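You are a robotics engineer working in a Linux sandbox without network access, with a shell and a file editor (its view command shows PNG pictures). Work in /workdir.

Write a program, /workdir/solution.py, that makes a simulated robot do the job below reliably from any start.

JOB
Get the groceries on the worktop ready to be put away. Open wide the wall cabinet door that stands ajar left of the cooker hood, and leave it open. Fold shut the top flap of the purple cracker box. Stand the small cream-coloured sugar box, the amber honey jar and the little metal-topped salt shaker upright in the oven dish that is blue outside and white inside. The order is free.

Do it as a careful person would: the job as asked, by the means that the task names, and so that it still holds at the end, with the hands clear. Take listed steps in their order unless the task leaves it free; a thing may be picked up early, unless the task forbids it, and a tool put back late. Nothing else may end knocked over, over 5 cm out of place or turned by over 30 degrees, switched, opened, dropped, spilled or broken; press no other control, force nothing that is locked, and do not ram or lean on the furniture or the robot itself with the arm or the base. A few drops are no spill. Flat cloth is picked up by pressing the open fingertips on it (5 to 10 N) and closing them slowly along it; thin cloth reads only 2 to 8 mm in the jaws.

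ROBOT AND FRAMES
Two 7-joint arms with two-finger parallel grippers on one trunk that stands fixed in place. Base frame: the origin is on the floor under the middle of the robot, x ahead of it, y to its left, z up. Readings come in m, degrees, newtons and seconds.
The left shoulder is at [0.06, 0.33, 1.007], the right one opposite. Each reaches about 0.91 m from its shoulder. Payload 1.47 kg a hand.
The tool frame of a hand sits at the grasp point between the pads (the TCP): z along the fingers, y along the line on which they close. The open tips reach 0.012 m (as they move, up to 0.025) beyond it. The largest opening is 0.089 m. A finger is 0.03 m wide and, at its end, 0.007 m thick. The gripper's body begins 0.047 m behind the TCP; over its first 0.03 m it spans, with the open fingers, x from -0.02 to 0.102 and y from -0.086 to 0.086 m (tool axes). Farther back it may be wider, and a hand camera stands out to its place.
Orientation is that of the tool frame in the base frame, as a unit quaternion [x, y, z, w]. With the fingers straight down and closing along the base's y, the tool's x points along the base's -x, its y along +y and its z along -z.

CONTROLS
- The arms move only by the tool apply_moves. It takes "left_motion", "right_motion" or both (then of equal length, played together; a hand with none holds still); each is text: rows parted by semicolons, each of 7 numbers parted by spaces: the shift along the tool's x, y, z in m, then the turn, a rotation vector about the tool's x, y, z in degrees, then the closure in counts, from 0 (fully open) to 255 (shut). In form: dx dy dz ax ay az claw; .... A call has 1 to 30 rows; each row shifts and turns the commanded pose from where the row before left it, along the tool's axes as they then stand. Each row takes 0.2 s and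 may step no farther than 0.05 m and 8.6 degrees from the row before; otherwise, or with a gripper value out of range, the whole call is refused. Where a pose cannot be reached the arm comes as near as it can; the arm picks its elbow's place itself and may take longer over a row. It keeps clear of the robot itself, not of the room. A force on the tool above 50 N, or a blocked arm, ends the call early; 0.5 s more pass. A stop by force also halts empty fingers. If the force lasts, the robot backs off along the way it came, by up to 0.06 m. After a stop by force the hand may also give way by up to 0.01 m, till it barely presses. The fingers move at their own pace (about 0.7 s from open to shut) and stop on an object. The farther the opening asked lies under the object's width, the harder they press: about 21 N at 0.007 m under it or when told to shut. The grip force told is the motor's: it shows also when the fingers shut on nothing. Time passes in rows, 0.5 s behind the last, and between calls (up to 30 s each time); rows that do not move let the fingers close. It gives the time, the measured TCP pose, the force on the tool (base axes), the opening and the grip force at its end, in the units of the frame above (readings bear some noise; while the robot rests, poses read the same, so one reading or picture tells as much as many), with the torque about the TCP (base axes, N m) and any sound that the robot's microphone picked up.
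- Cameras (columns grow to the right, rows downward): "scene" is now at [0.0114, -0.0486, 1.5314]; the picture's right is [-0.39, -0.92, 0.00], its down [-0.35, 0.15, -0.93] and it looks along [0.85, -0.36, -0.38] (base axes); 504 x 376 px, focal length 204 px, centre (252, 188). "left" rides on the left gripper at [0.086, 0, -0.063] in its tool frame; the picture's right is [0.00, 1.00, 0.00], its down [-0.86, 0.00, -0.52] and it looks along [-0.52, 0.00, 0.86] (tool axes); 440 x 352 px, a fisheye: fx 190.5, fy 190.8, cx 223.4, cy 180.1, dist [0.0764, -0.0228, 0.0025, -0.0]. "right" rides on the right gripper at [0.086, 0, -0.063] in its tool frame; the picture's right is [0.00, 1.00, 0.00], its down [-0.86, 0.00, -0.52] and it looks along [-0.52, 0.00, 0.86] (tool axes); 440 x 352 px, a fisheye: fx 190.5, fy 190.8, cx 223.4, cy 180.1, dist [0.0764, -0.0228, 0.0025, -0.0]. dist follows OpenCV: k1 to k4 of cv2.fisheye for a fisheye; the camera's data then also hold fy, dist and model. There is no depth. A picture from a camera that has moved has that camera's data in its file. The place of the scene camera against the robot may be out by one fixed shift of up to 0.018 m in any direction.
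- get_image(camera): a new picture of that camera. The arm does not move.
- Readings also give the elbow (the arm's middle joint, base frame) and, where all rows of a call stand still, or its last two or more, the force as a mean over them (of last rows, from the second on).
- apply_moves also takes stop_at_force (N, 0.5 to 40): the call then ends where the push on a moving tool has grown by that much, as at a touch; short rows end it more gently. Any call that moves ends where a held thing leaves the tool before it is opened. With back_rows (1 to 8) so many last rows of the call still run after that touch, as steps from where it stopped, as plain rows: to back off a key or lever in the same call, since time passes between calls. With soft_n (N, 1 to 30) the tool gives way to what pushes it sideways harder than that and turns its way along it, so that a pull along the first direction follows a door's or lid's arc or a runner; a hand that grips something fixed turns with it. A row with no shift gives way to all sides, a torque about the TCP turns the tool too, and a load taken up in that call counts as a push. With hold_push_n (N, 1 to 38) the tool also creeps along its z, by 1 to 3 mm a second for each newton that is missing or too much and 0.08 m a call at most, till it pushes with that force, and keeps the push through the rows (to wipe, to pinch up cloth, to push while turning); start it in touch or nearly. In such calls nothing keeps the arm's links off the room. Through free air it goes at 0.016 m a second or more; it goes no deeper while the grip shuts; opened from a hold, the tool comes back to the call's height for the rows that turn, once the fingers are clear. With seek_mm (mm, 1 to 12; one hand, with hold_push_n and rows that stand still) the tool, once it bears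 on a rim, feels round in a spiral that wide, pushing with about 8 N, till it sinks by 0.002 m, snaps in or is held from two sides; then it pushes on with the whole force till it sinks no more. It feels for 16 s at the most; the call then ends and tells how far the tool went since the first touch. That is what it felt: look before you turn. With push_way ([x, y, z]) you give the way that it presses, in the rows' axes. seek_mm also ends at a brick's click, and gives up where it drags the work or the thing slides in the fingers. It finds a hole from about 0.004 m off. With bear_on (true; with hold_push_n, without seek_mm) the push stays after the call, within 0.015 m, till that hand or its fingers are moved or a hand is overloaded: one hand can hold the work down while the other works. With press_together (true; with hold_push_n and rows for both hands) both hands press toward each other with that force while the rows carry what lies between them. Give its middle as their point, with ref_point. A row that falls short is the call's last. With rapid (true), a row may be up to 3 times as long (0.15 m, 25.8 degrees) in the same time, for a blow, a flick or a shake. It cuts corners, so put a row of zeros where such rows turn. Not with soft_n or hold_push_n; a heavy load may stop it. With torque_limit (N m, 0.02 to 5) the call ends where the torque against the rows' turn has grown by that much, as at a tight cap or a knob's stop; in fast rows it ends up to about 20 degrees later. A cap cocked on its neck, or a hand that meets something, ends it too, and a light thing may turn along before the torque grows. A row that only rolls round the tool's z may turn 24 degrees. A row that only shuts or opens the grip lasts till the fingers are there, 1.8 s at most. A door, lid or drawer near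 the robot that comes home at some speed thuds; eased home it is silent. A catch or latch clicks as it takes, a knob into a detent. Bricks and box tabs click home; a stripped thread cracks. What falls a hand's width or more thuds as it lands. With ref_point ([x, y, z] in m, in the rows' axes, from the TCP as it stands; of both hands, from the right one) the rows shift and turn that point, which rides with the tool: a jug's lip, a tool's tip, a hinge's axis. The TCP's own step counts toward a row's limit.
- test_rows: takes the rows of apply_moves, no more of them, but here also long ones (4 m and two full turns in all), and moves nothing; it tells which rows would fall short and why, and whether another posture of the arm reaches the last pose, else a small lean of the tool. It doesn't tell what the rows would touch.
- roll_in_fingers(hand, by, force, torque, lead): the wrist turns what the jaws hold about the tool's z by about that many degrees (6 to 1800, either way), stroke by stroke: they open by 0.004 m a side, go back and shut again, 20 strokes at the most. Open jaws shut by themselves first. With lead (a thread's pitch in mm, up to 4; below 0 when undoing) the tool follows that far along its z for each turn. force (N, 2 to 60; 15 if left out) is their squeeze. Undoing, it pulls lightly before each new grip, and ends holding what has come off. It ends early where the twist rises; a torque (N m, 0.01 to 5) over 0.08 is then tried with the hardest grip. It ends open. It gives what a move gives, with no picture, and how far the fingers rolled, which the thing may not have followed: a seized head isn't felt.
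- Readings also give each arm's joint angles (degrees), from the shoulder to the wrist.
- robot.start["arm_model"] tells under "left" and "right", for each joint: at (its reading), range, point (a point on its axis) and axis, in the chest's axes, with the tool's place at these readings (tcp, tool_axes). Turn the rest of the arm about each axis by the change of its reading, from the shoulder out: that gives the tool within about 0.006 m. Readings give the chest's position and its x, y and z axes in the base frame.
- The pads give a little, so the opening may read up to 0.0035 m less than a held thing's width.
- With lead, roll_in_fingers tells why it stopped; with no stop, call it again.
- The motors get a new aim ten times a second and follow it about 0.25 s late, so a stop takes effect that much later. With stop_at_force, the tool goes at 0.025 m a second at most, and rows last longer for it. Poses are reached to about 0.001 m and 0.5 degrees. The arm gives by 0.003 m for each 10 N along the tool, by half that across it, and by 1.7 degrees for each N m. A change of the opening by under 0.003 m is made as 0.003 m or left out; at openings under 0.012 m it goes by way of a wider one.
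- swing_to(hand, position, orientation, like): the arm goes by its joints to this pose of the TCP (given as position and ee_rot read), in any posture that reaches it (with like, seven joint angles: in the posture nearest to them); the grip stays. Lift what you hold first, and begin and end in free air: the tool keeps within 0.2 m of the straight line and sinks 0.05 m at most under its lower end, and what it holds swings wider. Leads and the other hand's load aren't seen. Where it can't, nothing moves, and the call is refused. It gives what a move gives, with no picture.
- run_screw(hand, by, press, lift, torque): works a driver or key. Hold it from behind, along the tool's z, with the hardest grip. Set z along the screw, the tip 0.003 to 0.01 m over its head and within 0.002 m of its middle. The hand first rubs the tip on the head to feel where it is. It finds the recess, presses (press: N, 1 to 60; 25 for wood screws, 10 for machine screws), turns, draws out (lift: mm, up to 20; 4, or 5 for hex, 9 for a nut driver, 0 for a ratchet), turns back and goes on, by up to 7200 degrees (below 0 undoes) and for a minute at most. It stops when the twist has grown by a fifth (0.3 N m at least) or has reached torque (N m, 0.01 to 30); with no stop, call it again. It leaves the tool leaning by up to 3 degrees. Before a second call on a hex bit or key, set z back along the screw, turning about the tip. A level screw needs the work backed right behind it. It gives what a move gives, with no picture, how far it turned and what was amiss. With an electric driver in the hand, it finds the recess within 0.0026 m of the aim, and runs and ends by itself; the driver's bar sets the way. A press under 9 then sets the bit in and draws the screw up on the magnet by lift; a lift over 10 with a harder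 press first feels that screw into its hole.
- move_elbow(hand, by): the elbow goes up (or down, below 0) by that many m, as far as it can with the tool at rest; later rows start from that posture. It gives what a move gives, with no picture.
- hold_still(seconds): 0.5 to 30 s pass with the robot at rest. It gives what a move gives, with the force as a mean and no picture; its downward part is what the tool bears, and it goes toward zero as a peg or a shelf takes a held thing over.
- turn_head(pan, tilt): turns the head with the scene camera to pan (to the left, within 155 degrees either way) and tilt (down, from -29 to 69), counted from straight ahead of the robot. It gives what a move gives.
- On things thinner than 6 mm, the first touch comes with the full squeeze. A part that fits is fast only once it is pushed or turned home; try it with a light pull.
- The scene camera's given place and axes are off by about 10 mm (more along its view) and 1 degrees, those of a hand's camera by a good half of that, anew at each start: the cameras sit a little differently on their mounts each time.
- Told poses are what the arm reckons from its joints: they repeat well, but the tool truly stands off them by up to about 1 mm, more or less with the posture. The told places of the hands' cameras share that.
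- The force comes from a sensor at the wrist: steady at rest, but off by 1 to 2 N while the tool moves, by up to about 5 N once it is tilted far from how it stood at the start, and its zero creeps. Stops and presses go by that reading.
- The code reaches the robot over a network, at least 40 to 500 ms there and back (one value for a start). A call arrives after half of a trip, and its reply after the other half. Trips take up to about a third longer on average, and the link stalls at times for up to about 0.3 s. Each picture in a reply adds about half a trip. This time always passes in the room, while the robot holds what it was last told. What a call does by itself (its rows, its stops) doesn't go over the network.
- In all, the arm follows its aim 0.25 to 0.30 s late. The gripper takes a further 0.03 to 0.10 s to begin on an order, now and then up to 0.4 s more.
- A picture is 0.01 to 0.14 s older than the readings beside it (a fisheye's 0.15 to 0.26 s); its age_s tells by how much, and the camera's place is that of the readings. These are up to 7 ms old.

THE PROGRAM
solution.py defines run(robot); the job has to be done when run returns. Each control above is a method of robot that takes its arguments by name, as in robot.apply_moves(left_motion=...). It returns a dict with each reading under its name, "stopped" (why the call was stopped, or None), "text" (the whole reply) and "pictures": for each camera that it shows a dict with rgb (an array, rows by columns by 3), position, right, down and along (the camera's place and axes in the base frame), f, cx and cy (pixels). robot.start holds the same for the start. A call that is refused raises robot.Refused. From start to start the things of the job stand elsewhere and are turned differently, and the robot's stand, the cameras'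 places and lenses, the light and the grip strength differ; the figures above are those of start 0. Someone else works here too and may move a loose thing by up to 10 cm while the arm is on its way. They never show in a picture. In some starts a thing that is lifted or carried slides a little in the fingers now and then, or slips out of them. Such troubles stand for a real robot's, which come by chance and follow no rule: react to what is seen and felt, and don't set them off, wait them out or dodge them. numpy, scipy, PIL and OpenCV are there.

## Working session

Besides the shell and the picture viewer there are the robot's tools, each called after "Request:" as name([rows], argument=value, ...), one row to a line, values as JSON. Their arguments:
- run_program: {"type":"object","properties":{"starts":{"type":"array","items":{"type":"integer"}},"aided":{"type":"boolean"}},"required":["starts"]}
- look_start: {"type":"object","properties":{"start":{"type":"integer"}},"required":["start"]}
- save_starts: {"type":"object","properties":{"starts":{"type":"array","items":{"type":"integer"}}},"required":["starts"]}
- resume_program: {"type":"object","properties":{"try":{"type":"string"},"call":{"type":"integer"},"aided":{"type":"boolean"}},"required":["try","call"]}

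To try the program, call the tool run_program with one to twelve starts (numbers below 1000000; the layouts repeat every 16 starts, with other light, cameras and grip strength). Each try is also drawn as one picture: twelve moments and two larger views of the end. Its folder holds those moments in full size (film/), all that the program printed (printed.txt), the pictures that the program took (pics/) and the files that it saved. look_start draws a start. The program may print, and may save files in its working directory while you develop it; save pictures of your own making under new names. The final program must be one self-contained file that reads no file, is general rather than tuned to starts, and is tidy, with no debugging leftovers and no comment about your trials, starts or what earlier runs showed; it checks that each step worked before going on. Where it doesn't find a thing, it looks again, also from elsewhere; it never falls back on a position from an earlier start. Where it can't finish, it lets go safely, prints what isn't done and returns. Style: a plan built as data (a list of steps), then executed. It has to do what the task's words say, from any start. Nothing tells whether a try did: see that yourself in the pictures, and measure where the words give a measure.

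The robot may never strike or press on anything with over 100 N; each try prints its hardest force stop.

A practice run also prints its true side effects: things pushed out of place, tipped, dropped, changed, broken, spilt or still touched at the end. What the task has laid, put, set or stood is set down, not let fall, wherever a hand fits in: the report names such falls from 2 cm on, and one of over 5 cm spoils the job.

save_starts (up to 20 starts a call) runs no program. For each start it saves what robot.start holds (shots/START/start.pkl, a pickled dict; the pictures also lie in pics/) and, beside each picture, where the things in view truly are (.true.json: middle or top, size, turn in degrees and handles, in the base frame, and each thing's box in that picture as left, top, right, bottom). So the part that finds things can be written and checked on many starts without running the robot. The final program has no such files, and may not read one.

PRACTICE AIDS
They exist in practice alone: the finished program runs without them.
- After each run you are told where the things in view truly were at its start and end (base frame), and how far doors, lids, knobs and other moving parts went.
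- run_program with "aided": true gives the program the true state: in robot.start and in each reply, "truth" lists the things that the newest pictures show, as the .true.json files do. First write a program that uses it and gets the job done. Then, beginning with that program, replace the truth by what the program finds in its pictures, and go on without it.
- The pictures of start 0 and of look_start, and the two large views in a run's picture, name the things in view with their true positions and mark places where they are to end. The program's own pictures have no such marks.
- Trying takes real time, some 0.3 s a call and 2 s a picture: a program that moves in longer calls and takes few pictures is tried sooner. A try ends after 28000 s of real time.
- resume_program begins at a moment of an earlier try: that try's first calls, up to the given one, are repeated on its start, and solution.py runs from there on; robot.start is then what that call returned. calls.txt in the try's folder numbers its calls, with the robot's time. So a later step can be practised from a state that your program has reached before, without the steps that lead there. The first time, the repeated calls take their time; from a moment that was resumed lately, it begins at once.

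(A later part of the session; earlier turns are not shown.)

```bash
cd /workdir/dev; cat p3_planning.py p4a_views.py
```

```text
# -------------------------------------------------------------------- planning

LEAST_GAP, EASY_GAP = 0.005, 0.035
STAND_OFF = 0.09            # from where a grasp is looked at and approached
APPROACH, RELEASE = 0.030, 0.018    # how much wider than a thing the fingers open for these
OVER_RIM = 0.080            # height above the worktop at which a thing enters the dish
HOPELESS = 100.0            # the cost of what cannot be done


def risk(gaps):
    """The cost of passing something that closely."""
    return np.where(gaps > LEAST_GAP, np.exp(-np.abs(gaps) / 0.007), HOPELESS)


def strain(joints):
    """The cost of postures with a twisted upper arm, forearm or wrist."""
    return 0.02 * ((np.degrees(joints[..., [2, 4, 6]]) / [70, 70, 120]) ** 4).sum(axis=-1)


def detours(arm, start, goal):
    """Batches of ways from the start to the goal, each more roundabout than the last."""
    def around(pose, other):
        inward = unit((arm.shoulder - where(pose)) * [1, 1, 0])
        offsets = np.array([0 * Z, 0.04 * Z, 0.09 * Z, 0.15 * Z, -0.09 * pose[:3, 2],
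                            0.08 * Z + 0.12 * inward, 0.19 * Z + 0.08 * inward,
                            -0.07 * Z + 0.06 * inward])
        bearing = heading_of(-inward)
        swung = about(arm.shoulder, bearing - heading_of(where(other) - arm.shoulder)) @ other
        squared = about(where(pose), bearing - hand_heading(pose)) @ pose
        return np.concatenate([shift(offsets) @ pose, [swung, squared, shift(0.08 * Z) @ squared]])

    yield [goal]
    first, last = around(start, goal), around(goal, start)
    i, j = grid(range(len(first)), range(len(last)))
    yield [first[i], last[j], goal]
    chance = np.random.default_rng(0)
    for scatter in (0.5, 1.0):
        count = 120
        middle = between(start, goal, 0.5)
        offsets = chance.uniform([-0.2, -0.25, -0.1], [0.15, 0.25, 0.25], (count, 3))
        headings, leans = chance.uniform(-90, 90, count), chance.uniform(-40, 40, count)
        vias = (shift(scatter * offsets) @ about(where(middle), scatter * headings)
                @ middle @ turn(Y, scatter * leans))
        yield [chance.choice(first, count), vias, chance.choice(last, count), goal]


def find_route(arm, goal, on_tool, solids, start=None, joints=None):
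    """A short way to the goal that keeps well clear of the solids and leaves the
    arm untwisted, or None."""
    start = arm.pose if start is None else start
    joints = arm.joints if joints is None else joints
    least = min(LEAST_GAP, arm.gaps(joints[None], on_tool, solids)[0] - 0.001)
    best, lowest = None, np.inf
    for ways, good_enough in zip(detours(arm, start, goal), (0.05, 0.4, 1.0, np.inf)):
        ways = np.stack(np.broadcast_arrays(start[None], *ways))
        postures, able = arm.rehearse(ways[1:], joints)
        gaps = arm.gaps(postures, on_tool, solids)
        tools = where(arm.links(postures.reshape(-1, 7))[:, 6] @ arm.tool)
        strides = np.linalg.norm(np.diff(tools.reshape(*gaps.shape, 3), axis=0), axis=-1)
        crowding = np.maximum(1 - gaps[1:] / EASY_GAP, 0) ** 2
        costs = ((strides * (1 + 40 * crowding)).sum(axis=0) + 8 * strain(postures[-1])
                 - np.linalg.norm(where(goal) - where(start)))
        costs[~able | (gaps.min(axis=0) < least)] = np.inf
        if costs.min() < lowest:
            best, lowest = ways[:, np.argmin(costs)], costs.min()
        if lowest < good_enough:
            break
    return None if best is None else [pose for pose, before in zip(best[1:], best)
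                                      if not np.allclose(pose, before)]


def upright(pose):
    return pose[2, 2] > 0.5


def spread(name, wider):
    return min(SHAPES[name][1] + wider, FULL_OPENING)


def grasps(name, lying):
    """The tool poses, in a thing's own frame, that hold it well, and their tilts."""
    length, _, height, radius = SHAPES[name]
    if lying:
        heading, tilt = grid((0, 180), (-65, -55, -45, -35, 35, 45, 55, 65))
        top, short = 0.85 * length / 2, max(0.004, 0.031 - length / 2) * np.sign(tilt)
    elif radius:
        heading, tilt = grid(np.arange(0, 360, 15), (20, 35, 45, 55, 65))
        top, short = 0.85 * radius, 0.004
    else:
        heading, tilt = grid((0, 180), (-15, 0, 10, 20, 30, 40, 50, 60, 70))
        top, short = length / 2, 0.012 * np.clip(tilt / 30, -1, 1)
    sin, cos = np.abs(np.sin(np.radians(tilt))), np.cos(np.radians(tilt))
    depth = np.minimum((0.042 - (top - np.abs(short)) * sin) / cos, 0.036)
    return turn(Z, heading) @ tool_pose(vector(-short, 0, height / 2 - depth), 0, tilt), tilt


def in_dish(kitchen, name):
    """Whether the thing stands upright on the dish's floor."""
    pose = np.linalg.inv(kitchen.things[DISH]) @ kitchen.things[name]
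    return upright(pose) and bool(np.all(np.abs(where(pose)[:2]) < DISH_ROOM))


def above(place, name):
    """From where a thing is lowered to its place."""
    return shift(Z * (WORKTOP + OVER_RIM + SHAPES[name][2] / 2 - place[..., 2, 3:])) @ place


@dataclass
class Pickups:
    """The grasps by which a thing can be taken where it is."""
    holds: np.ndarray
    tilts: np.ndarray
    costs: np.ndarray
    hindrance: dict         # the further cost while another thing still stands in its place

    def best(self, tilt, others):
        """The cost and the grasp that is best at that tilt, with those others still there."""
        costs = self.costs + sum(self.hindrance[other] for other in others)
        pick = np.argmin(np.where(self.tilts == tilt, costs, np.inf))
        return costs[pick], self.holds[pick]


def pickups(arm, kitchen, name, others):
    holds, tilts = grasps(name, not upright(kitchen.things[name]))
    tools = kitchen.things[name] @ holds
    hand, gripping = hand_balls(spread(name, APPROACH)), hand_balls(spread(name, 0))
    before = tools @ shift(-STAND_OFF * Z)
    postures, able = arm.rehearse([before, tools, shift(0.04 * Z) @ tools], arm.posture(before))
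    worktop, *fixed = kitchen.solids(without=[name, *others])
    costs = (risk(arm.gaps(postures, hand, fixed).min(axis=0))
             + risk(arm.gaps(postures, gripping, [worktop]).min(axis=0) + 0.003) / 4
             + risk(arm.spare_reach(tools) + 0.012) + strain(postures[-1])
             + HOPELESS * ~(able & (np.abs(tools[:, 2, 1]) < 0.14) & (tools[:, 2, 2] < 0)))
    hindrance = {other: risk(arm.gaps(postures, hand, [kitchen.solid(other)]).min(axis=0))
                 for other in others}
    return Pickups(holds, tilts, costs, hindrance)


@dataclass
class Setdowns:
    """The poses in which a thing can be set down, each with the tool's pose and tilt."""
    poses: np.ndarray
    tools: np.ndarray
    tilts: np.ndarray
    costs: np.ndarray


def setdowns(arm, kitchen, name, others, taking, spots, floor):
    """For each of the spots, the best few ways to set the thing down there."""
    tilts, kinds = np.unique(taking.tilts, return_index=True)
    spot, kind, aside = grid(range(len(spots)), range(len(kinds)), np.arange(-60, 61, 15))
    holds = taking.holds[kinds][kind]
    yaw = heading_of(spots[spot] - arm.shoulder) + aside - hand_heading(holds)
    poses = standing(name, spots[spot, 0], spots[spot, 1], yaw, floor)
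    tools, hovers = poses @ holds, above(poses, name) @ holds
    hand = hand_balls(spread(name, RELEASE))
    solids = kitchen.solids(without=[name, *others])
    body = carried(shift(Z * 0.02) @ poses, skin(name))
    beside = [solid for solid in solids if solid.top > DISH_FLOOR + 0.01]
    costs = (risk(clearance(carried(tools, hand), solids))
             + risk(clearance(body, beside) - 0.004) + risk(arm.spare_reach(hovers) + 0.012)
             + 0.02 * (aside / 45) ** 2 + 0.02 * ((tilts[kind] - 35) / 25) ** 2)
    promise = costs + np.array([taking.best(tilt, [])[0] for tilt in tilts])[kind]
    ranks = np.argsort(promise.reshape(len(spots), -1), axis=1).argsort(axis=1).ravel()
    some = np.argsort(ranks + 10 * np.minimum(promise, 5))[:150]
    postures, able = arm.rehearse([hovers[some], tools[some], tools[some] @ shift(-STAND_OFF * Z)],
                                  arm.posture(hovers[some]))
    costs = (costs[some] + strain(postures[0]) + HOPELESS * ~able
             + risk(arm.gaps(postures, hand, solids).min(axis=0)))
    return Setdowns(poses[some], tools[some], tilts[kind][some], costs)


def spots_in_dish(kitchen):
    return apply(kitchen.things[DISH],
                 vector(*grid(np.linspace(-0.096, 0.096, 13), np.linspace(-0.06, 0.06, 9)), 0))


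@dataclass
class Transfer:
    """Which thing is taken by which grasp, and where it is set down."""
    name: str
    grasp: np.ndarray
    place: np.ndarray
    cost: float


def plan_transfers(arm, kitchen, orders, spots, floor, held=None):
    """The order (one of those given), grasps and places that leave the widest gaps all
    round. If a grasp is held, it is that of the first thing."""
    names, taking, setting = orders[0], {}, {}
    for name in names:
        others = [other for other in names if other != name]
        if held is not None and name == names[0]:
            taking[name] = Pickups(held[None], np.array([35]), np.zeros(1), dict.fromkeys(others, 0))
        else:
            taking[name] = pickups(arm, kitchen, name, others)
        setting[name] = setdowns(arm, kitchen, name, others, taking[name], spots, floor)

    def crowding(earlier, later):
        balls = np.hstack([carried(setting[later].poses, skin(later)),
                           carried(setting[later].tools, hand_balls(spread(later, RELEASE)))])
        return np.array([risk(clearance(balls, [Solid(pose, *SHAPES[earlier])]) - 0.002)
                         for pose in setting[earlier].poses], np.float32)

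    def alone(name, waiting):
        ways = setting[name]
        picks = {tilt: taking[name].best(tilt, waiting)[0] for tilt in set(ways.tilts)}
        hand = carried(ways.tools, hand_balls(spread(name, RELEASE)))
        return (ways.costs + [picks[tilt] for tilt in ways.tilts]
                + sum(risk(clearance(hand, [kitchen.solid(other)])) for other in waiting))

    pairs = {pair: crowding(*pair)
             for pair in {pair for order in orders for pair in itertools.combinations(order, 2)}}
    plans = []
    for order in orders:
        axes = set(range(len(order)))
        costs = [alone(name, order[i + 1:]) for i, name in enumerate(order)]
        total = np.float32(0)
        for i, name in enumerate(order):
            cost = np.expand_dims(costs[i].astype(np.float32), tuple(axes - {i}))
            for j in range(i):
                cost = cost + np.expand_dims(pairs[order[j], name], tuple(axes - {i, j}))
            total = total + np.minimum(cost, HOPELESS) * np.float32(0.8 ** i)
        picks = np.unravel_index(np.argmin(total), total.shape)
        transfers = []
        for i, (name, pick) in enumerate(zip(order, picks)):
            grasp = taking[name].best(setting[name].tilts[pick], order[i + 1:])[1]
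            cost = costs[i][pick] + sum(pairs[order[j], name][picks[j], pick] for j in range(i))
            transfers.append(Transfer(name, grasp, setting[name].tools[pick] @ np.linalg.inv(grasp), cost))
        plans.append((total[picks], transfers))
    return min(plans, key=lambda plan: plan[0])[1]


def plan_door_push(arm, kitchen):
    """Shut fingers reach behind the door's free edge and swing it round. Returns the tool's
    pose as a function of the door's angle, the fingertips' depth behind the door's outer
    face and the way they are drawn back."""
    def pushing(lag, lean, tilt):
        def pose(angle, behind=0.028, back=0.0):
            slant = lean + lag * (angle - kitchen.door_angle)
            depth = behind - 0.04 * np.sin(np.radians(np.minimum(slant, 0)))
            tips = tool_pose(vector(depth, DOOR_WIDTH - 0.04, 0.035), -90 - slant, tilt)
            return kitchen.door(angle) @ tips @ shift(-(fingertip(0) + back) * Z)
        return pose

    choices = grid((0.0, 0.3, 0.6, 0.8, 1.0), (-20, -10, 0), (88, 96, 104))
    pose, start = pushing(*choices), kitchen.door_angle
    before = pose(start, 0.06, 0.08)
    arc = [pose(angle) for angle in np.linspace(start, DOOR_STOP + 6, 8)]
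    postures, able = arm.rehearse([before, pose(start, 0.06), *arc, pose(90, 0.05, 0.06)],
                                  arm.posture(before))
    gaps = arm.gaps(postures, hand_balls(0), kitchen.solids(without=["door"])).min(axis=0)
    spare = np.min([arm.spare_reach(tools) for tools in arc], axis=0)
    costs = (risk(gaps) + risk(spare) + strain(postures).max(axis=0) + HOPELESS * ~able
             + 0.02 * (choices[1] / 10) ** 2)
    if costs.min() >= HOPELESS:
        raise NoWay("the door is out of reach")
    return pushing(*np.transpose(choices)[np.argmin(costs)])


# -------------------------------------------------------------------- pictures

# Mean and spread of each colour's redness, yellowness and brightness, in logarithms.
COLOURS = {
    "wood": ((0.07, 0.91, 4.10), (0.055, 0.13, 0.36)),
    "shade": ((0.12, 0.55, 3.25), (0.07, 0.21, 0.35)),
    "white": ((-0.01, 0.11, 5.30), (0.04, 0.10, 0.27)),
    "grey": ((-0.02, 0.28, 4.60), (0.06, 0.14, 0.42)),
    "black": ((-0.02, 0.05, 3.10), (0.08, 0.15, 0.50)),
    "blue": ((-0.34, -0.75, 4.00), (0.19, 0.20, 0.45)),
    "green": ((-0.33, 0.55, 4.55), (0.09, 0.16, 0.50)),
    "gold": ((-0.19, 1.20, 4.35), (0.09, 0.24, 0.42)),
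    "amber": ((0.50, 0.30, 4.00), (0.19, 0.18, 0.48)),
    "purple": ((1.10, -0.25, 3.80), (0.42, 0.25, 0.45)),
    "card": ((0.07, 0.62, 4.65), (0.10, 0.14, 0.35)),
    "any": ((0.10, 0.40, 4.30), (0.45, 0.60, 0.85)),
}
# How much of a material is finely patterned, and the share of each colour in it.
MATERIALS = {
    "worktop": (0.25, dict(wood=0.87, shade=0.08, white=0.01, grey=0.01, black=0.01)),
    "wall": (0.25, dict(green=0.92, white=0.03, grey=0.02)),
    "hob": (0.40, dict(black=0.85, grey=0.08, shade=0.05)),
    "floor": (0.40, dict(white=0.40, grey=0.30, black=0.25)),
    "glaze": (0.08, dict(white=0.78, grey=0.19)),
    "enamel": (0.40, dict(blue=0.70, black=0.18, shade=0.08)),
    "gilt": (0.45, dict(gold=0.85, card=0.05, grey=0.03, white=0.03)),
    "jar": (0.45, dict(amber=0.55, white=0.20, grey=0.18, shade=0.03)),
    "chrome": (0.85, dict(grey=0.42, white=0.17, green=0.17, wood=0.08, black=0.08, card=0.05)),
    "salt": (0.35, dict(white=0.62, grey=0.30, card=0.05)),
    "carton": (0.55, dict(white=0.40, grey=0.33, card=0.19, green=0.02, gold=0.02)),
    "carton top": (0.30, dict(white=0.80, grey=0.15, green=0.02)),
    "print": (0.50, dict(purple=0.58, amber=0.22, gold=0.10, card=0.03, grey=0.02, white=0.01)),
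    "packet": (0.50, dict(purple=0.30, card=0.25, amber=0.15, wood=0.10, grey=0.10, white=0.07)),
    "flap": (0.45, dict(purple=0.55, amber=0.15, grey=0.10, white=0.10, black=0.05)),
    "lining": (0.50, dict(card=0.35, shade=0.25, wood=0.15, grey=0.12, black=0.10)),
}


def material_likelihoods(rgb):
    """How likely each material is to look as each pixel does."""
    features = np.log(rgb + 8) @ np.float32([[1, -1.45, 0.45], [0, 1, -1], [1 / 3] * 3]).T
    colours = np.dstack([np.exp(-0.5 * (((features - mean) / spread) ** 2).sum(axis=-1)) / spread.prod()
                         for mean, spread in np.float32(list(COLOURS.values()))])
    light = features[..., 2]
    detail = cv2.GaussianBlur(light, (0, 0), 0.7) - cv2.GaussianBlur(light, (0, 0), 2)
    patterned = 1 - np.exp(-cv2.GaussianBlur(detail ** 2, (0, 0), 1.2) / 0.035 ** 2)
    return {material: (colours @ np.float32([{"any": 0.03, **shares}.get(name, 0) for name in COLOURS]) + 1e-4)
            * (busy * patterned + (1 - busy) * (1 - patterned))
            for material, (busy, shares) in MATERIALS.items()}


def sample(image, pixels):
    """The image's values at the pixels (..., 2); zero outside it."""
    flat = np.clip(pixels, -9, 9999).reshape(-1, 2).astype(np.float32)
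    rows = np.resize(flat, (-(-len(flat) // 1024), 1024, 2))
    values = cv2.remap(np.float32(image), rows, None, cv2.INTER_LINEAR).reshape(-1, *image.shape[2:])
    return values[:len(flat)].reshape(pixels.shape[:-1] + image.shape[2:])


class View:
    """A picture from a hand camera. The mount is the camera's true pose against the told
    one; the tool's pose and the balls that enclose the robot tell which pixels it hides."""

    def __init__(self, picture, mount, tool, robot_balls):
        self.rgb, self.mount = np.asarray(picture["rgb"], np.float32), mount
        self.told = shift(picture["position"])
        axes = np.column_stack([picture["right"], picture["down"], picture["along"]])
        self.told[:3, :3] = Rotation.from_matrix(axes).as_matrix()
        self.focal = np.float32([picture["f"], picture["fy"]])
        self.centre = np.float32([picture["cx"], picture["cy"]])
        self.lens = np.float32([*picture["dist"][::-1], 1])
        self.likelihoods = material_likelihoods(self.rgb)
        self.free = self._free(tool, robot_balls)

    @property
    def pose(self):
        return self.told @ self.mount

    def project(self, points):
        local = np.float32((points - where(self.pose)) @ self.pose[:3, :3])
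        aside = np.maximum(np.hypot(local[..., 0], local[..., 1]), 1e-9)
        angle = np.minimum(np.arctan2(aside, local[..., 2]), 1.7)
        radius = angle * np.polyval(self.lens, angle ** 2)
        return local[..., :2] * (radius / aside)[..., None] * self.focal + self.centre

    def on_worktop(self):
        """Where each pixel's ray meets the worktop's plane (far away if it never does)."""
        offsets = (np.dstack(np.indices(self.rgb.shape[:2])[::-1]) - self.centre) / self.focal
        angles = np.linspace(0, 1.7, 200)
        angle = np.interp(np.linalg.norm(offsets, axis=-1, keepdims=True),
                          angles * np.polyval(self.lens, angles ** 2), angles)
        rays = np.dstack([unit(offsets) * np.sin(angle), np.cos(angle)]) @ self.pose[:3, :3].T
        return where(self.pose) + rays * (WORKTOP - self.pose[2, 3]) / np.minimum(rays[..., 2:], -0.01)

    def covered(self, points, margin):
        """The pixels within the outline of the points, and a margin round it."""
        mask = np.zeros(self.rgb.shape[:2], np.uint8)
        ahead = points[unit(points - where(self.pose)) @ self.pose[:3, 2] > 0.2]
        if len(ahead):
            outline = cv2.convexHull(np.int32(np.round(self.project(ahead))))
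            cv2.fillConvexPoly(mask, outline, 1)
            cv2.polylines(mask, [outline], True, 1, 2 * margin + 1)
        return mask > 0

    def _free(self, tool, robot_balls):
        """Which pixels show the room, not the robot or the lens' dark rim."""
        rows, columns = np.indices(self.rgb.shape[:2])
        palm = self.project(apply(tool, np.array([[0.024, 0, -0.047]])))[0, 1]
        free = (np.hypot(columns - self.centre[0], rows - self.centre[1]) < 212) & (rows < palm)
        free[[0, -1]] = free[:, [0, -1]] = False
        sphere = unit(np.random.default_rng(0).normal(size=(200, 3)))
        for *centre, radius in robot_balls:
            if (centre - where(self.pose)) @ self.pose[:3, 2] > 0.02:
                free &= ~self.covered(centre + (radius + 0.002) * sphere, 1)
        return free


def wood_grain(view, spots):
    """The worktop's pattern at the spots as the view shows it, and where it is bare wood."""
    pixels = view.project(spots)
    red, green, blue = np.moveaxis(np.log(sample(view.rgb, pixels) + 8), -1, 0)
    wood = (red - green > 0.25) & (green - blue > 0.25) & (sample(view.free, pixels) == 1)
    wood &= np.linalg.norm(spots - where(view.pose), axis=-1) < 0.75
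    weight = np.float32(wood)
    light = (red + green) * weight

    def smooth(image, size):
        return cv2.GaussianBlur(image, (0, 0), size) / (cv2.GaussianBlur(weight, (0, 0), size) + 1e-3)

    grain = (smooth(light, 1.2) - smooth(light, 9)) * weight
    return np.uint8(np.clip(128 + 300 * grain, 0, 255)), cv2.erode(np.uint8(wood), np.ones((21, 21)))


def calibrate(views):
    """Finds how a camera truly sits on its mount: the worktop's grain has to lie in
    the same place in all of its views."""
    xs, ys = np.arange(0.25, 1.05, 0.002), np.arange(-0.9, 0.9, 0.002)
    spots = vector(xs[None], ys[:, None], WORKTOP)

    def mount_of(numbers):
        return shift(numbers[:3] * 0.006) @ turn(numbers[3:] * 0.6)

    def misfit(numbers):
        poses = np.array([view.told for view in views])[seen_by] @ mount_of(numbers)
        rays = np.einsum("...ab,...b->...a", poses[..., :3, :3], sights)
        hits = where(poses) + rays * (WORKTOP - poses[..., 2, 3:]) / rays[..., 2:]
        return np.append((hits[:, 0] - hits[:, 1])[:, :2] / 0.001, numbers)

    numbers = np.zeros(6)
    for window in (41, 25):
        grains = [wood_grain(view, spots) for view in views]
        seen_by, sights = [], []
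        for pair in itertools.combinations(range(len(views)), 2):
            (first, first_bare), (second, second_bare) = (grains[index] for index in pair)
            marks = cv2.goodFeaturesToTrack(first, 60, 0.05, 12, mask=first_bare & second_bare, blockSize=11)
            if marks is None:
                continue
            flow = dict(winSize=(window, window), maxLevel=2)
            found = cv2.calcOpticalFlowPyrLK(first, second, marks, None, **flow)[0]
            back = cv2.calcOpticalFlowPyrLK(second, first, found, None, **flow)[0]
            matches = np.hstack([marks, found])[np.linalg.norm(back - marks, axis=-1)[:, 0] < 0.5]
            places = vector(xs[0] + 0.002 * matches[..., 0], ys[0] + 0.002 * matches[..., 1], WORKTOP)
            sights += list(np.stack([apply(np.linalg.inv(views[index].pose), places[:, side])
                                     for side, index in enumerate(pair)], axis=1))
            seen_by += [pair] * len(places)
        if len(sights) < 20:
            break
        seen_by, sights = np.array(seen_by), np.array(sights)
        numbers = least_squares(misfit, numbers, loss="soft_l1").x
        numbers = least_squares(misfit, numbers, loss="cauchy").x
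        for view in views:
            view.mount = mount_of(numbers)
    return views[0].mount
```

```bash
cd /workdir/dev; cat p4b_finding.py p9_spy.py
```

```text
# --------------------------------------------------------------------- finding

@dataclass
class Surface:
    """Points strewn evenly over a thing, in an order that makes any first few a fair sample."""
    points: np.ndarray
    normals: np.ndarray
    materials: np.ndarray

    @classmethod
    def of(cls, density, parts):
        """Each part is a solid, its size at the foot against that at the top, and the
        materials of its ends, sides, top and underside (None where they never show)."""
        chance, faces = np.random.default_rng(0), []
        for solid, taper, end, side, top, underside in parts:
            ring, outward = rounded_outline(solid.length, solid.width, solid.radius, 0.0005)
            count = int(len(ring) * 0.0005 * solid.height * density)
            pick, rise = chance.integers(len(ring), size=count), chance.uniform(size=(count, 1))
            walls = ring[pick] * (taper + (1 - taper) * rise) + Z * solid.height * (rise - 0.5)
            slope = (1 - taper) * (ring * outward).sum(axis=1, keepdims=True) / solid.height
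            flat = chance.uniform(-0.5, 0.5, (int(solid.length * solid.width * density), 3))
            flat = flat * [solid.length, solid.width, 0]
            flat = flat[replace(solid, pose=np.eye(4)).distance(flat) < 0]
            facing, ends = unit(outward - Z * slope)[pick], np.abs(outward[pick, 0]) > 0.7
            for points, normals, material in [(walls[ends], facing[ends], end),
                                              (walls[~ends], facing[~ends], side),
                                              (flat + Z * solid.height / 2, Z, top),
                                              (flat * taper - Z * solid.height / 2, -Z, underside)]:
                if material:
                    faces.append((apply(solid.pose, points),
                                  np.broadcast_to(normals, points.shape) @ solid.pose[:3, :3].T,
                                  np.full(len(points), list(MATERIALS).index(material))))
        order = chance.permutation(sum(len(face[0]) for face in faces))
        return cls(*[np.concatenate(column)[order] for column in zip(*faces)])


@lru_cache(maxsize=None)
def surface(name, flap_angle):
    """What a thing looks like, in its own frame."""
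    length, width, height, radius = SHAPES[name]

    def slab(foot, top, *size, x=0.0):
        size = size or (length, width, radius)
        return Solid(shift([x, 0, (foot + top - height) / 2]), *size[:2], top - foot, size[2])

    def disc(foot, top, across):
        return slab(foot, top, across, across, across / 2)

    flap = shift([length / 2, 0, height / 2]) @ turn(Y, flap_angle)
    return Surface.of(*{
        SUGAR: (1.2e5, [(slab(0, height), 1, "carton", "carton", "carton top", "carton")]),
        HONEY: (2e5, [(slab(0, 0.078), 1, "jar", "jar", None, "jar"),
                      (disc(0.078, 0.085, 0.058), 1.2, "jar", "jar", None, None),
                      (disc(0.085, height, 0.06), 1, "gilt", "gilt", "gilt", None)]),
        SALT: (4e5, [(disc(0.003, 0.064, 0.036), 1.05, "salt", "salt", None, "salt"),
                     (disc(0.064, 0.08, 0.038), 1, "chrome", "chrome", None, None),
                     (disc(0.08, height, 0.02), 1.9, "chrome", "chrome", "chrome", None)]),
        DISH: (6e4, [(slab(0, 0.056), 0.9, "enamel", "enamel", None, None),
                     (slab(0.056, height, 0.293, 0.213, 0.028), 1, None, None, "glaze", None),
                     *[(slab(0.05, 0.057, 0.025, 0.11, 0.01, x=x), 1, None, None, "enamel", None)
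                       for x in (-0.162, 0.162)]]),
        CRACKERS: (8e4, [(slab(0, height), 1, "print", "packet", "lining" if flap_angle > 45 else None, None),
                         (Solid.block(flap, (-length, -width / 2, 0), (0, width / 2, 0.001)),
                          1, None, None, "flap", "lining"),
                         (Solid.block(flap, (-length, -width / 2, -0.015), (0.001 - length, width / 2, 0)),
                          1, "flap" if flap_angle else None, None, None, None)]),
    }[name])


def evidence(view, kitchen, name):
    """For each material, how far each pixel speaks for it (1) or for what the kitchen would
    show without the named thing (-1); and which pixels have a say."""
    x, y, _ = np.moveaxis(apply(np.linalg.inv(kitchen.cabinet), view.on_worktop()), -1, 0)
    zones = {"glaze": False, "wall": x > WALL, "floor": x < FRONT_EDGE, "hob": y < HOB_EDGE}
    heard = view.free & (np.abs(x - FRONT_EDGE) > 0.012)
    for other, pose in kitchen.things.items():
        if other != name:
            covered = view.covered(apply(pose, surface(other, kitchen.flap_angle).points), 2)
            if other == DISH:
                mouth = rounded_outline(*(2 * DISH_ROOM + 0.02), 0.03, 0.01)[0] + Z * SHAPES[DISH][2] / 2
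                zones["glaze"] = view.covered(apply(pose, mouth), 0)
                covered &= ~zones["glaze"]
            heard &= ~covered
    usual = np.select(list(zones.values()), [view.likelihoods[material] for material in zones],
                      view.likelihoods["worktop"])
    likelihoods = np.array(list(view.likelihoods.values()))
    return (likelihoods - usual) / (likelihoods + usual) * heard, heard


def match(looks, poses, views, votes, count=None):
    """For the thing in each pose, summed over the views: the evidence within its outline,
    in all and on average, and the share of it that shows."""
    points, normals, materials = looks.points[:count], looks.normals[:count], looks.materials[:count]
    score, agreement, shown = np.zeros((3, len(poses)))
    for part in np.array_split(np.arange(len(poses)), 1 + len(poses) * len(points) // 200000):
        placed = apply(poses[part], points)
        for view, (vote, heard) in zip(views, votes):
            eyes = apply(np.linalg.inv(poses[part]), where(view.pose)[None])[:, 0]
            ranges = (eyes ** 2).sum(axis=1, keepdims=True) - 2 * eyes @ points.T + (points ** 2).sum(axis=1)
            sizes = np.maximum(eyes @ normals.T - (points * normals).sum(axis=1), 0) / ranges ** 1.5
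            pixels = np.clip(view.project(placed) + 0.5, 0, np.subtract(heard.shape[::-1], 1))
            column, row = np.moveaxis(pixels.astype(int), -1, 0)
            total, whole = (sizes * vote[materials, row, column]).sum(axis=1), sizes.sum(axis=1) + 1e-9
            score[part] += total
            agreement[part] += total / whole
            shown[part] += (sizes * heard[row, column]).sum(axis=1) / whole
    return score, agreement, shown


def climb(score, start, steps):
    """The numbers near the start that score best, sought in ever finer steps."""
    moves = np.unique(np.transpose(grid(*[(-step, 0, step) for step in steps])), axis=0)
    for fineness in (1, 1, 0.7, 0.5, 0.35, 0.25, 0.15, 0.1):
        trials = start + moves * fineness
        start = trials[np.argmax(score(trials))]
    return start


def stances(name):
    """The ways a thing can rest, upright first."""
    ways = [np.eye(4), turn(Y, 90), turn(X, 90)]
    return ways[:{SUGAR: 3, HONEY: 2, SALT: 2}.get(name, 1)]


def possible(kitchen, name, poses):
    """Whether the thing would be on the worktop in those poses, and not inside another."""
    length, width, height, _ = SHAPES[name]
    radius = min(length, width, height) / 2
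    core = np.column_stack([vector(0, 0, np.linspace(-1, 1, 3) * (height / 2 - radius)), [radius] * 3])
    on_worktop = apply(np.linalg.inv(kitchen.cabinet), where(poses))[:, 0] > FRONT_EDGE
    if name not in GROCERIES:
        return on_worktop
    return on_worktop & (clearance(carried(poses, core), kitchen.solids([name, "door"])) > -0.01)


@dataclass
class Sighting:
    pose: np.ndarray
    score: float
    agreement: float
    shown: float

    @property
    def quality(self):
        return self.agreement / max(self.shown, 1e-6)


def assess(kitchen, name, views):
    """How well the views bear out the thing's known pose."""
    pose, votes = kitchen.things[name], [evidence(view, kitchen, name) for view in views]
    return Sighting(pose, *np.ravel(match(surface(name, kitchen.flap_angle), pose[None], views, votes)))


def locate(kitchen, name, views, centre, span, ways):
    """The best pose of the thing in one of those stances, within the span of the centre."""
    looks, votes = surface(name, kitchen.flap_angle), [evidence(view, kitchen, name) for view in views]
    spacing = 0.008 if name in GROCERIES else 0.016
    sightings = []
    for stance in ways:
        def poses(numbers):
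            x, y, yaw = numbers.T
            floor = kitchen.floor(vector(x, y, 0)) if name in GROCERIES else WORKTOP
            return shift(vector(x, y, floor + Solid(stance, *SHAPES[name]).top)) @ turn(Z, yaw) @ stance

        def likeliest(trials, count, keep):
            agreement = match(looks, poses(trials), views, votes, count)[1]
            return trials[np.lexsort([-agreement, ~possible(kitchen, name, poses(trials))])[:keep]]

        def score(trials):
            return match(looks, poses(trials), views, votes)[0]

        sweep = 180 if not upright(stance) else 0 if name in (HONEY, SALT) else 90
        trials = np.transpose(grid(*[middle + spacing * np.arange(-(reach // spacing), reach // spacing + 1)
                                     for middle, reach in zip(centre, np.broadcast_to(span, 2))], [0]))
        trials = likeliest(trials, 60, 500)
        trials = np.concatenate([trials + Z * yaw for yaw in range(-sweep, sweep + 1, 15)])
        trials = likeliest(likeliest(trials, 80, 600), 500, 40)
        found = climb(score, trials[np.argmax(score(trials))], (spacing / 2, spacing / 2, min(sweep, 7)))
        pose = poses(found[None])
        sightings.append(Sighting(pose[0], *np.ravel(match(looks, pose, views, votes))))
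    return max(sightings, key=lambda sighting: sighting.score * (1.15 if upright(sighting.pose) else 1))


def measure_flap(kitchen, views):
    """The angle at which the cracker box's flap stands open."""
    angles, votes = range(0, 121, 20), [evidence(view, kitchen, CRACKERS) for view in views]
    scores = []
    for angle in angles:
        looks = surface(CRACKERS, angle)
        scores.append(match(looks, kitchen.things[CRACKERS][None], views, votes)[0][0])
    DEBUG.append(scores)
    return angles[np.argmax(scores)]


def contrast(views, images, inside, outside):
    """How much brighter the images are at the inside points than at the outside ones."""
    total = 0
    for view, image in zip(views, images):
        both = np.dstack([image, view.free])
        first, second = sample(both, view.project(inside)), sample(both, view.project(outside))
        step = np.clip(first[..., 0] - second[..., 0], -0.3, 1)
        total = total + (step * (first[..., 1] + second[..., 1] == 2)).mean(axis=-1)
    return total


def find_cabinet(views):
    """The cabinet's frame, from where the worktop's wood ends: at the wall, at the
    front and at the hob, which lies under the cooker hood."""
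    woods = [view.likelihoods["worktop"] / sum(view.likelihoods[material] for material in
                                               ("worktop", "hob", "floor", "wall")) for view in views]
    along, height = np.linspace(0, 1, 24), WORKTOP - CABINET_BOTTOM
    edges = np.vstack([vector(WALL, 0.7 * along, height), vector(FRONT_EDGE, 0.7 * along, height),
                       vector(FRONT_EDGE + 0.6 * along, HOB_EDGE, height)])
    inward = np.repeat([-X, X, Y], len(along), axis=0)

    def frames(numbers):
        return shift(vector(numbers[..., 0], numbers[..., 1], CABINET_BOTTOM)) @ turn(Z, numbers[..., 2])

    def score(numbers, bands=(0.003, 0.008, 0.02)):
        return sum(contrast(views, woods, apply(frames(numbers), edges + band * inward),
                            apply(frames(numbers), edges - band * inward)) for band in bands)

    trials = np.transpose(grid(np.arange(0.4, 1.0, 0.02), np.arange(-1.1, -0.4, 0.02), range(-12, 13, 3)))
    best = climb(score, trials[np.argmax(score(trials, [0.025]))], (0.01, 0.01, 1.5))
    return frames(best) if score(best) > 0.6 * len(views) else None


def find_door(views, cabinet):
    """The door's angle, from the outline of its bright face, and how clearly that shows."""
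    along, angles = np.linspace(0.03, 0.97, 24), np.arange(8, 120, 0.5)
    edges = np.vstack([vector(0, DOOR_WIDTH * along, 0), vector(0, DOOR_WIDTH, 0.3 * along)])
    inward = np.repeat([Z, -Y], len(along), axis=0)
    doors, scores = cabinet @ turn(Z, angles), 0
    for view in views:
        behind = apply(np.linalg.inv(doors), where(view.pose)[None])[:, 0, 0] > 0
        faces = doors @ shift(vector(DOOR_THICKNESS * behind, 0, 0))
        light = np.log(view.rgb.mean(axis=-1) + 8)
        for band in (0.004, 0.008):
            scores += contrast([view], [light], apply(faces, edges + band * inward),
                               apply(faces, edges - band * inward)) / (2 * len(views))
    return angles[np.argmax(scores)], scores.max()


# ------------------------------------------------------------ development spy
import pickle, sys, time, copy, traceback
np.set_printoptions(precision=3, suppress=True, linewidth=200)
RECORD, TRUTH, _run = [], {}, run


class Spy:
    def __init__(self, robot):
        self._robot, self.start, self.Refused, self.t = robot, robot.start, robot.Refused, 0
        self.note(robot.start)

    def note(self, reply):
        self.last = reply
        for t in reply.get('truth') or []:
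            old = TRUTH.get(t['name'])
            if old and t['name'] in SHAPES and np.linalg.norm(np.subtract(old['centre'], t['centre'])) > 0.006:
                print('      truth', t['name'], old['centre'], '->', t['centre'], 'tilt', t['tilt'])
            TRUTH[t['name']] = t

    def __getattr__(self, name):
        def call(**kw):
            reply = getattr(self._robot, name)(**kw)
            self.note(reply); self.t = reply.get('t', self.t)
            sound = [line for line in reply['text'].split('\n') if 'sound' in line.lower() or 'click' in line or 'thud' in line]
            if reply['stopped'] or sound:
                print('    %.0fs' % self.t, name, (reply['stopped'] or '')[:90], sound)
            return reply
        return call


def _error(name, pose):
    t = TRUTH.get(name)
    if not t: return ''
    yaw = (heading_of(pose[:3, 0]) - t['yaw'] - (90 if name == CRACKERS else 0) + 90) % 180 - 90
    return 'err %s%s%s' % (((where(pose) - t['centre']) * 1000).round().astype(int), '' if name in (HONEY, SALT) else ' %.0f°' % yaw, '' if upright(pose) == (t['tilt'] < 45) else ' WRONG STANCE')


def _wrap(owner, name, after):
    inner = getattr(owner, name) if owner else globals()[name]
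    def outer(*a, **k):
        t0 = time.time(); r = inner(*a, **k); after(r, time.time() - t0, *a, **k); return r
    setattr(owner, name, outer) if owner else globals().__setitem__(name, outer)


def _looked(view, dt, job, arm):
    stack = [f.name for f in traceback.extract_stack()][-7:-2]
    pic = dict(job.robot.last['pictures'][arm.hand]); pic['rgb'] = np.uint8(pic['rgb'])
    RECORD.append(dict(tag=' '.join(n for n in stack if n not in ('outer', 'run', 'carry_out', 'tour') and n[0] != '<'), cam=arm.hand, pic=pic, tool=arm.pose, opening=arm.opening, t=job.robot.t,
                       balls=np.vstack([e.body(e.joints, hand_balls(e.opening))[0] for e in (job.left, job.right)]), mount=arm.mount,
                       truth=job.robot.last.get('truth') or [], alltruth=dict(TRUTH), kitchen=copy.deepcopy(vars(job.kitchen))))


_wrap(Job, 'look', _looked)
_wrap(None, 'locate', lambda s, dt, k, n, v, c, span, w: print('  locate[%d] %-11s %s%s q%.2f s%.1f %s' % (len(RECORD) - 1, n, where(s.pose)[:2], '' if upright(s.pose) else ' LYING', s.quality, s.shown, _error(n, s.pose))))
_wrap(None, 'assess', lambda s, dt, k, n, v: print('  assess[%d] %-11s q%.2f s%.1f %s' % (len(RECORD) - 1, n, s.quality, s.shown, _error(n, s.pose))))
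_wrap(None, 'measure_flap', lambda a, dt, *r: print('  flap', a, 'true', TRUTH.get('cracker box flap', {}).get('now')))
_wrap(None, 'find_door', lambda a, dt, *r: print('  door[%d] %.1f %.2f' % (len(RECORD) - 1, *a), 'true', TRUTH.get('middle wall cabinet right door', {}).get('now')))
_wrap(None, 'find_cabinet', lambda c, dt, *r: print('  cabinet', None if c is None else (where(c), heading_of(c[:3, 0]).round(1)), TRUTH.get('middle wall cabinet right door', {}).get('pivot')))
_wrap(None, 'calibrate', lambda m, dt, *r: print('  mount', where(m) * 1000, turn_of(m)))
_wrap(Job, 'plan_transfer', lambda t, dt, job, n, *a: print('PLAN %.0fs %s cost %.2f tilt %.0f heading %.0f -> %.0f' % (job.robot.t, n, t.cost, np.degrees(np.arccos(-t.grasp[2, 2])), hand_heading(job.kitchen.things[n] @ t.grasp), hand_heading(t.place @ t.grasp))))
_wrap(Arm, 'grip', lambda r, dt, arm, o: 0.02 < arm.opening and o < arm.opening - 0.004 and print('    grip %.4f -> %.4f %.0f N' % (o, arm.opening, arm.read('grasp_force'))))


def run(robot):
    sys.stdout = open('log.txt', 'w', buffering=1)
    t0 = time.process_time(); spy = Spy(robot)
    try:
        _run(spy)
    except BaseException:
        print(traceback.format_exc()); raise
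    finally:
        print('END sim %.0fs cpu %.0fs' % (spy.t, time.process_time() - t0))
        pickle.dump(RECORD, open('record.pkl', 'wb'))
```

```bash
cd /workdir/dev; cat p5_job.py
```

```text
# ----------------------------------------------------------------------- steps

# From where each hand looks over the worktop (place, heading and tilt): first as a rule,
# then if something is still missing.
LOOKOUTS = {
    "right": ([((0.35, -0.33, 1.26), 0, 42), ((0.35, -0.58, 1.26), -15, 48),
               ((0.53, -0.46, 1.24), 15, 60), ((0.54, -0.17, 1.25), 0, 48),
               ((0.36, -0.08, 1.27), 30, 40)],
              [((0.52, 0.0, 1.27), 20, 35), ((0.64, -0.28, 1.22), 0, 50),
               ((0.52, -0.64, 1.23), 25, 45), ((0.32, -0.46, 1.23), 0, 25),
               ((0.32, -0.2, 1.23), 10, 25)]),
    "left": ([((0.50, 0.44, 1.28), -45, 52), ((0.34, 0.14, 1.29), -15, 48),
              ((0.31, 0.36, 1.28), -15, 52)],
             [((0.55, 0.2, 1.3), -20, 35), ((0.42, 0.52, 1.27), -60, 55),
              ((0.30, 0.33, 1.28), 0, 35)]),
}
WIDE_OPEN = 88              # the least angle at which the door counts as wide open


class Job:
    """The robot at work in the kitchen."""

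    def __init__(self, robot):
        self.robot, self.kitchen = robot, Kitchen()
        self.left, self.right = Arm(robot, "left"), Arm(robot, "right")
        self.order = list(GROCERIES)
        self.load = None            # the Transfer of the thing in the right hand
        self.set_down = set()       # the things that the hand has stood in the dish

    # Moving

    def go(self, arm, goal, stride=0.035):
        """Takes the hand, with what it holds, round everything to the goal."""
        if (goal[2, 2] > 0.34) != (arm.pose[2, 2] > 0.34):
            rests = [tool_pose([0.48, arm.shoulder[1], 1.26], 0, 58),
                     tool_pose([0.42, arm.shoulder[1], 1.34], 0, 116)]
            first, second = rests[::-1] if arm.pose[2, 2] > 0.34 else rests
            self.go(arm, first)
            arm.relax()
            arm.move(second)
        on_tool, without = hand_balls(arm.opening), []
        if self.load and arm is self.right:
            without = [self.load.name]
            on_tool = np.vstack([on_tool, carried(np.linalg.inv(self.load.grasp), skin(self.load.name))])
        route = find_route(arm, goal, on_tool, self.kitchen.solids(without))
        if route is None:
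            raise NoWay(f"the {arm.hand} arm has no clear way")
        arm.move(*route, stride=stride)

    def rest(self, arm):
        """Brings the hand up in front of its shoulder, with the arm untwisted."""
        self.go(arm, tool_pose([0.48, arm.shoulder[1], 1.26], 0, 58))
        arm.relax()

    def wake(self):
        """Turns the hands round so that their cameras face the worktop."""
        for arm in (self.right, self.left):
            if abs(hand_heading(arm.pose)) > 120:
                side, place = np.sign(arm.shoulder[1]), where(arm.pose)
                arm.move(tool_pose(place + [0, 0, 0.01], -120 * side, 0),
                         tool_pose(place + [0.03, 0, 0.04], 0, 25) @ turn(Z, 50 * side), stride=0.04)

    # Looking

    def look(self, arm):
        arm.wait(0.5)
        picture = self.robot.get_image(camera=arm.hand)["pictures"][arm.hand]
        balls = np.vstack([each.body(each.joints, hand_balls(each.opening))[0]
                           for each in (self.left, self.right)])
        return View(picture, np.eye(4) if arm.mount is None else arm.mount, arm.pose, balls)

    def tour(self, arm, lookouts):
        """Views from those of the lookouts that the hand can get to."""
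        views = []
        for lookout in lookouts:
            with suppress(NoWay):
                self.go(arm, tool_pose(*lookout), stride=0.04)
                views.append(self.look(arm))
        if not views:
            raise NoWay(f"the {arm.hand} hand gets to no lookout")
        return views

    def survey(self, names=(DISH, CRACKERS, SUGAR, HONEY, SALT)):
        """Finds the things anew; it looks from further places for those that it misses."""
        views = {self.right: [], self.left: []}
        for further in (0, 1):
            finders = {name: self.left if name == CRACKERS else self.right for name in names}
            for arm in views:
                if arm in finders.values():
                    arm.grip(0)
                    views[arm] += self.tour(arm, LOOKOUTS[arm.hand][further])
                    if arm.mount is None:
                        arm.mount = calibrate(views[arm])
            if self.kitchen.cabinet is None:
                self.kitchen.cabinet = find_cabinet(views[self.right])
            if self.kitchen.cabinet is not None:
                names = [name for name in names if not self.find(name, views[finders[name]])]
            if not names:
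                break

    def convincing(self, name, sighting):
        """White things show only faintly against the white of the dish."""
        inside = name != DISH and self.kitchen.floor(where(sighting.pose)) > WORKTOP
        return sighting.quality > (0.15 if inside else 0.35)

    def find(self, name, views):
        """Searches the whole worktop for the thing."""
        kitchen = self.kitchen
        middle = apply(kitchen.cabinet, np.array([[(FRONT_EDGE + WALL) / 2, 0.5, 0]]))[0]
        sighting = locate(kitchen, name, views, middle[:2], (0.35, 0.7), stances(name))
        if sighting.shown > 1.2 and self.convincing(name, sighting):
            kitchen.things[name] = sighting.pose
            if name == CRACKERS:
                kitchen.flap_angle = measure_flap(kitchen, views)
            return True
        if name in self.set_down and name in kitchen.things:
            check = assess(kitchen, name, views)
            if check.shown < 1 or check.quality > 0:
                return True
        kitchen.things.pop(name, None)
        return False

    def track(self, name, views):
        """Finds the thing again near where it was, and tells how far it has moved."""
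        known = self.pose_of(name)
        sighting = locate(self.kitchen, name, views, where(known)[:2], 0.12, [shift(-where(known)) @ known])
        if sighting.shown < 0.2 or not self.convincing(name, sighting):
            raise Setback(f"the {name} is no longer where it was")
        self.kitchen.things[name] = sighting.pose
        return np.abs(carried(sighting.pose, skin(name)) - carried(known, skin(name))).max()

    def pose_of(self, name):
        if name not in self.kitchen.things:
            raise Setback(f"the {name} was not found")
        return self.kitchen.things[name]

    def look_at_door(self):
        """Measures the door's angle, from further places if it does not show clearly."""
        if self.kitchen.cabinet is None:
            raise Setback("the cabinet was not found")
        x, y, _ = where(self.kitchen.cabinet)
        self.right.grip(0)
        views = []
        for offsets in ((0.42, 0.22), (0.55, 0.32, 0.1)):
            views += self.tour(self.right, [((max(x - 0.33, 0.35), y + offset, 1.32), -70 * offset, 122)
                                            for offset in offsets])
            angle, clarity = find_door(views, self.kitchen.cabinet)
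            if clarity > 0.2:
                self.kitchen.door_angle = angle
                return
        raise Setback("the door does not show clearly")

    # The flap

    def flap_is_shut(self):
        return CRACKERS in self.kitchen.things and self.kitchen.flap_angle < 5

    def fold_flap(self):
        """A fingertip sweeps the flap forward and down, and presses its tab home."""
        arm = self.left

        def fingertip_at(angle, lift):
            length, _, height, _ = SHAPES[CRACKERS]
            hinge = self.pose_of(CRACKERS) @ shift([length / 2, 0, height / 2])
            tip = apply(turn(Y, angle), np.array([-0.046 * X]))[0] + lift * Z
            return hinge @ tool_pose(tip, 0, 35) @ shift([0.015, 0, -fingertip(0)])

        arm.grip(0)
        for _ in range(3):
            self.go(arm, fingertip_at(60, 0.1) @ shift([-0.07, 0, 0]) @ turn(Y, 15))
            views = [self.look(arm)]
            self.go(arm, fingertip_at(60, 0.09))
            if self.track(CRACKERS, [*views, self.look(arm)]) < 0.015:
                break
        start = max(self.kitchen.flap_angle + 30, 100)
        arm.move(fingertip_at(start, 0.04),
                 *[fingertip_at(angle, 0.004) for angle in np.linspace(start, 8, 6)], stride=0.006)
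        if not arm.move(fingertip_at(0, -0.012), stride=0.0015, feel=4):
            raise Setback("the finger missed the flap")
        arm.move(fingertip_at(0, 0.03), fingertip_at(60, 0.09), stride=0.015)
        self.survey([CRACKERS])

    # The groceries

    def stands_in_dish(self, name):
        return (name in self.set_down and {name, DISH} <= set(self.kitchen.things)
                and in_dish(self.kitchen, name))

    def choose_order(self):
        names = [name for name in GROCERIES if name in self.kitchen.things]
        if names and DISH in self.kitchen.things:
            transfers = plan_transfers(self.right, self.kitchen, list(itertools.permutations(names)),
                                       spots_in_dish(self.kitchen), DISH_FLOOR)
            self.order = [transfer.name for transfer in transfers] + sorted(set(GROCERIES) - set(names))

    def plan_transfer(self, name, held=None):
        """How to bring the thing into the dish, leaving room for those that are to follow."""
        self.pose_of(name), self.pose_of(DISH)
        waiting = [other for other in self.order if other != name and other in self.kitchen.things
                   and not self.stands_in_dish(other)]
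        transfer = plan_transfers(self.right, self.kitchen, [(name, *waiting)],
                                  spots_in_dish(self.kitchen), DISH_FLOOR, held)[0]
        if transfer.cost >= HOPELESS / 4:
            raise NoWay(f"there is no way to bring the {name} into the dish")
        return transfer

    def pick_up(self, name):
        arm, things = self.right, self.kitchen.things
        arm.grip(spread(name, APPROACH))
        for _ in range(4):
            transfer = self.plan_transfer(name)
            self.go(arm, things[name] @ transfer.grasp @ shift(-STAND_OFF * Z))
            if self.track(name, [self.look(arm)]) > 0.008:
                continue
            arm.move(things[name] @ transfer.grasp @ shift(-STAND_OFF / 2 * Z), stride=0.015)
            if self.track(name, [self.look(arm)]) < 0.008:
                break
            arm.move(arm.pose @ shift(-STAND_OFF / 2 * Z), stride=0.015)
        else:
            raise Setback(f"the {name} does not stay in one place")
        grasp = things[name] @ transfer.grasp
        if arm.move(grasp @ shift(-0.04 * Z), grasp, stride=0.005, feel=6):
            raise Setback(f"the fingers bumped into something by the {name}")
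        self.set_down.discard(name)
        arm.grip(0)
        if abs(arm.opening - SHAPES[name][1] + 0.002) > 0.006:
            raise Setback(f"the fingers did not close on the {name}")
        arm.grip(arm.opening - 0.008)
        self.load = replace(transfer, place=things[name])
        arm.move(shift(0.02 * Z) @ grasp, stride=0.007)
        return transfer

    def put_down(self, place):
        """Lowers the load till it stands, lets go of it and draws the hand back."""
        arm, name = self.right, self.load.name
        tool = place @ self.load.grasp
        if arm.move(shift(0.03 * Z) @ tool, stride=0.005, feel=5):
            raise Setback(f"something is in the way of the {name}")
        arm.move(shift(-0.012 * Z) @ tool, stride=0.002, feel=3.5)
        arm.grip(spread(name, RELEASE))
        self.load, self.kitchen.things[name] = None, place
        arm.move(arm.pose @ shift(-STAND_OFF * Z), stride=0.012)

    def stand_in_dish(self, name):
        arm = self.right
        self.rest(arm)
        transfer = self.pick_up(name)
        for _ in range(3):
            self.go(arm, above(transfer.place, name) @ transfer.grasp, stride=0.018)
            self.kitchen.things[name] = arm.pose @ np.linalg.inv(transfer.grasp)
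            views = [self.look(arm)]
            if assess(self.kitchen, DISH, views).quality > 0.85:
                break
            self.track(DISH, views)
            transfer = self.plan_transfer(name, transfer.grasp)
        self.put_down(transfer.place)
        self.set_down.add(name)
        self.look(arm)
        self.survey([DISH, SUGAR, HONEY, SALT])

    # The door

    def door_is_open(self):
        return self.kitchen.door_angle >= WIDE_OPEN

    def open_door(self):
        """The shut fingers reach behind the door's edge and swing it round to its stop."""
        arm, kitchen = self.right, self.kitchen
        self.look_at_door()
        pushing, start = plan_door_push(arm, kitchen), kitchen.door_angle
        self.go(arm, pushing(start, 0.06, 0.08))
        if arm.move(pushing(start, 0.06), stride=0.005, feel=6):
            raise Setback("the fingers did not get behind the door")
        if not arm.move(*[pushing(angle) for angle in np.linspace(start, 90, 12)], stride=0.005, feel=8):
            arm.move(*[pushing(DOOR_STOP + more) for more in (-5, 0, 5)], stride=0.002, feel=4)
        eased = arm.pose @ np.linalg.inv(pushing(DOOR_STOP)) @ pushing(DOOR_STOP - 10, 0.05)
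        arm.move(eased, eased @ shift(-0.06 * Z), stride=0.015)
        kitchen.door_angle = DOOR_STOP
        self.look_at_door()

    # Setbacks

    def let_go(self):
        """Puts back what the hand still holds, and draws both hands clear."""
        arm = self.right
        if self.load:
            name = self.load.name
            arm.wait(1.0)
            if arm.opening > SHAPES[name][1] - 0.008:
                with suppress(Setback):
                    arm.move(shift(0.02 * Z) @ arm.pose, stride=0.01)
                    self.go(arm, above(self.load.place, name) @ self.load.grasp, stride=0.018)
                    self.put_down(self.load.place)
        if self.load:
            if arm.opening > SHAPES[name][1] - 0.008:
                with suppress(Setback):
                    arm.move(shift(Z * (WORKTOP + 0.02 - arm.pose[2, 3])) @ arm.pose, stride=0.003, feel=3.5)
            self.load = None
            self.kitchen.things.pop(name, None)
        if 0.01 < arm.opening:
            arm.grip(FULL_OPENING)
        for arm in (self.left, self.right):
            if not 1.2 < arm.pose[2, 3] < 1.4:
                with suppress(Setback):
                    arm.move(shift(0.03 * Z) @ arm.pose @ shift(-STAND_OFF * Z), stride=0.012)


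@dataclass
class Step:
    aim: str
    is_done: Callable[[], bool]
    do: Callable[[], None]
    tries: int = 3


def make_plan(job):
    """The job as a list of steps."""
    return [Step("fold the cracker box's flap shut", job.flap_is_shut, job.fold_flap),
            *[Step(f"stand the {name} in the oven dish", partial(job.stands_in_dish, name),
                   partial(job.stand_in_dish, name), tries=6) for name in job.order],
            Step("open the cabinet door wide", job.door_is_open, job.open_door)]


def carry_out(job, step):
    """Tries the step till it is done, clearing up and looking again after each setback."""
    for _ in range(step.tries):
        if step.is_done():
            return
        try:
            step.do()
        except Setback as setback:
            print(f"Setback in trying to {step.aim}: {setback}.")
            job.let_go()
            with suppress(Setback):
                job.survey()
            if isinstance(setback, NoWay):
                return


def run(robot):
    job = Job(robot)
    with suppress(Setback):
        job.wake()
        job.survey()
        job.look_at_door()
        job.rest(job.right)
        job.choose_order()
    plan = make_plan(job)
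    for _ in range(3):
        for step in plan:
            carry_out(job, step)
        with suppress(Setback):
            job.survey()
        if all(step.is_done() for step in plan):
            break
    for step in plan:
        print("Done:" if step.is_done() else "NOT DONE:", step.aim)
```

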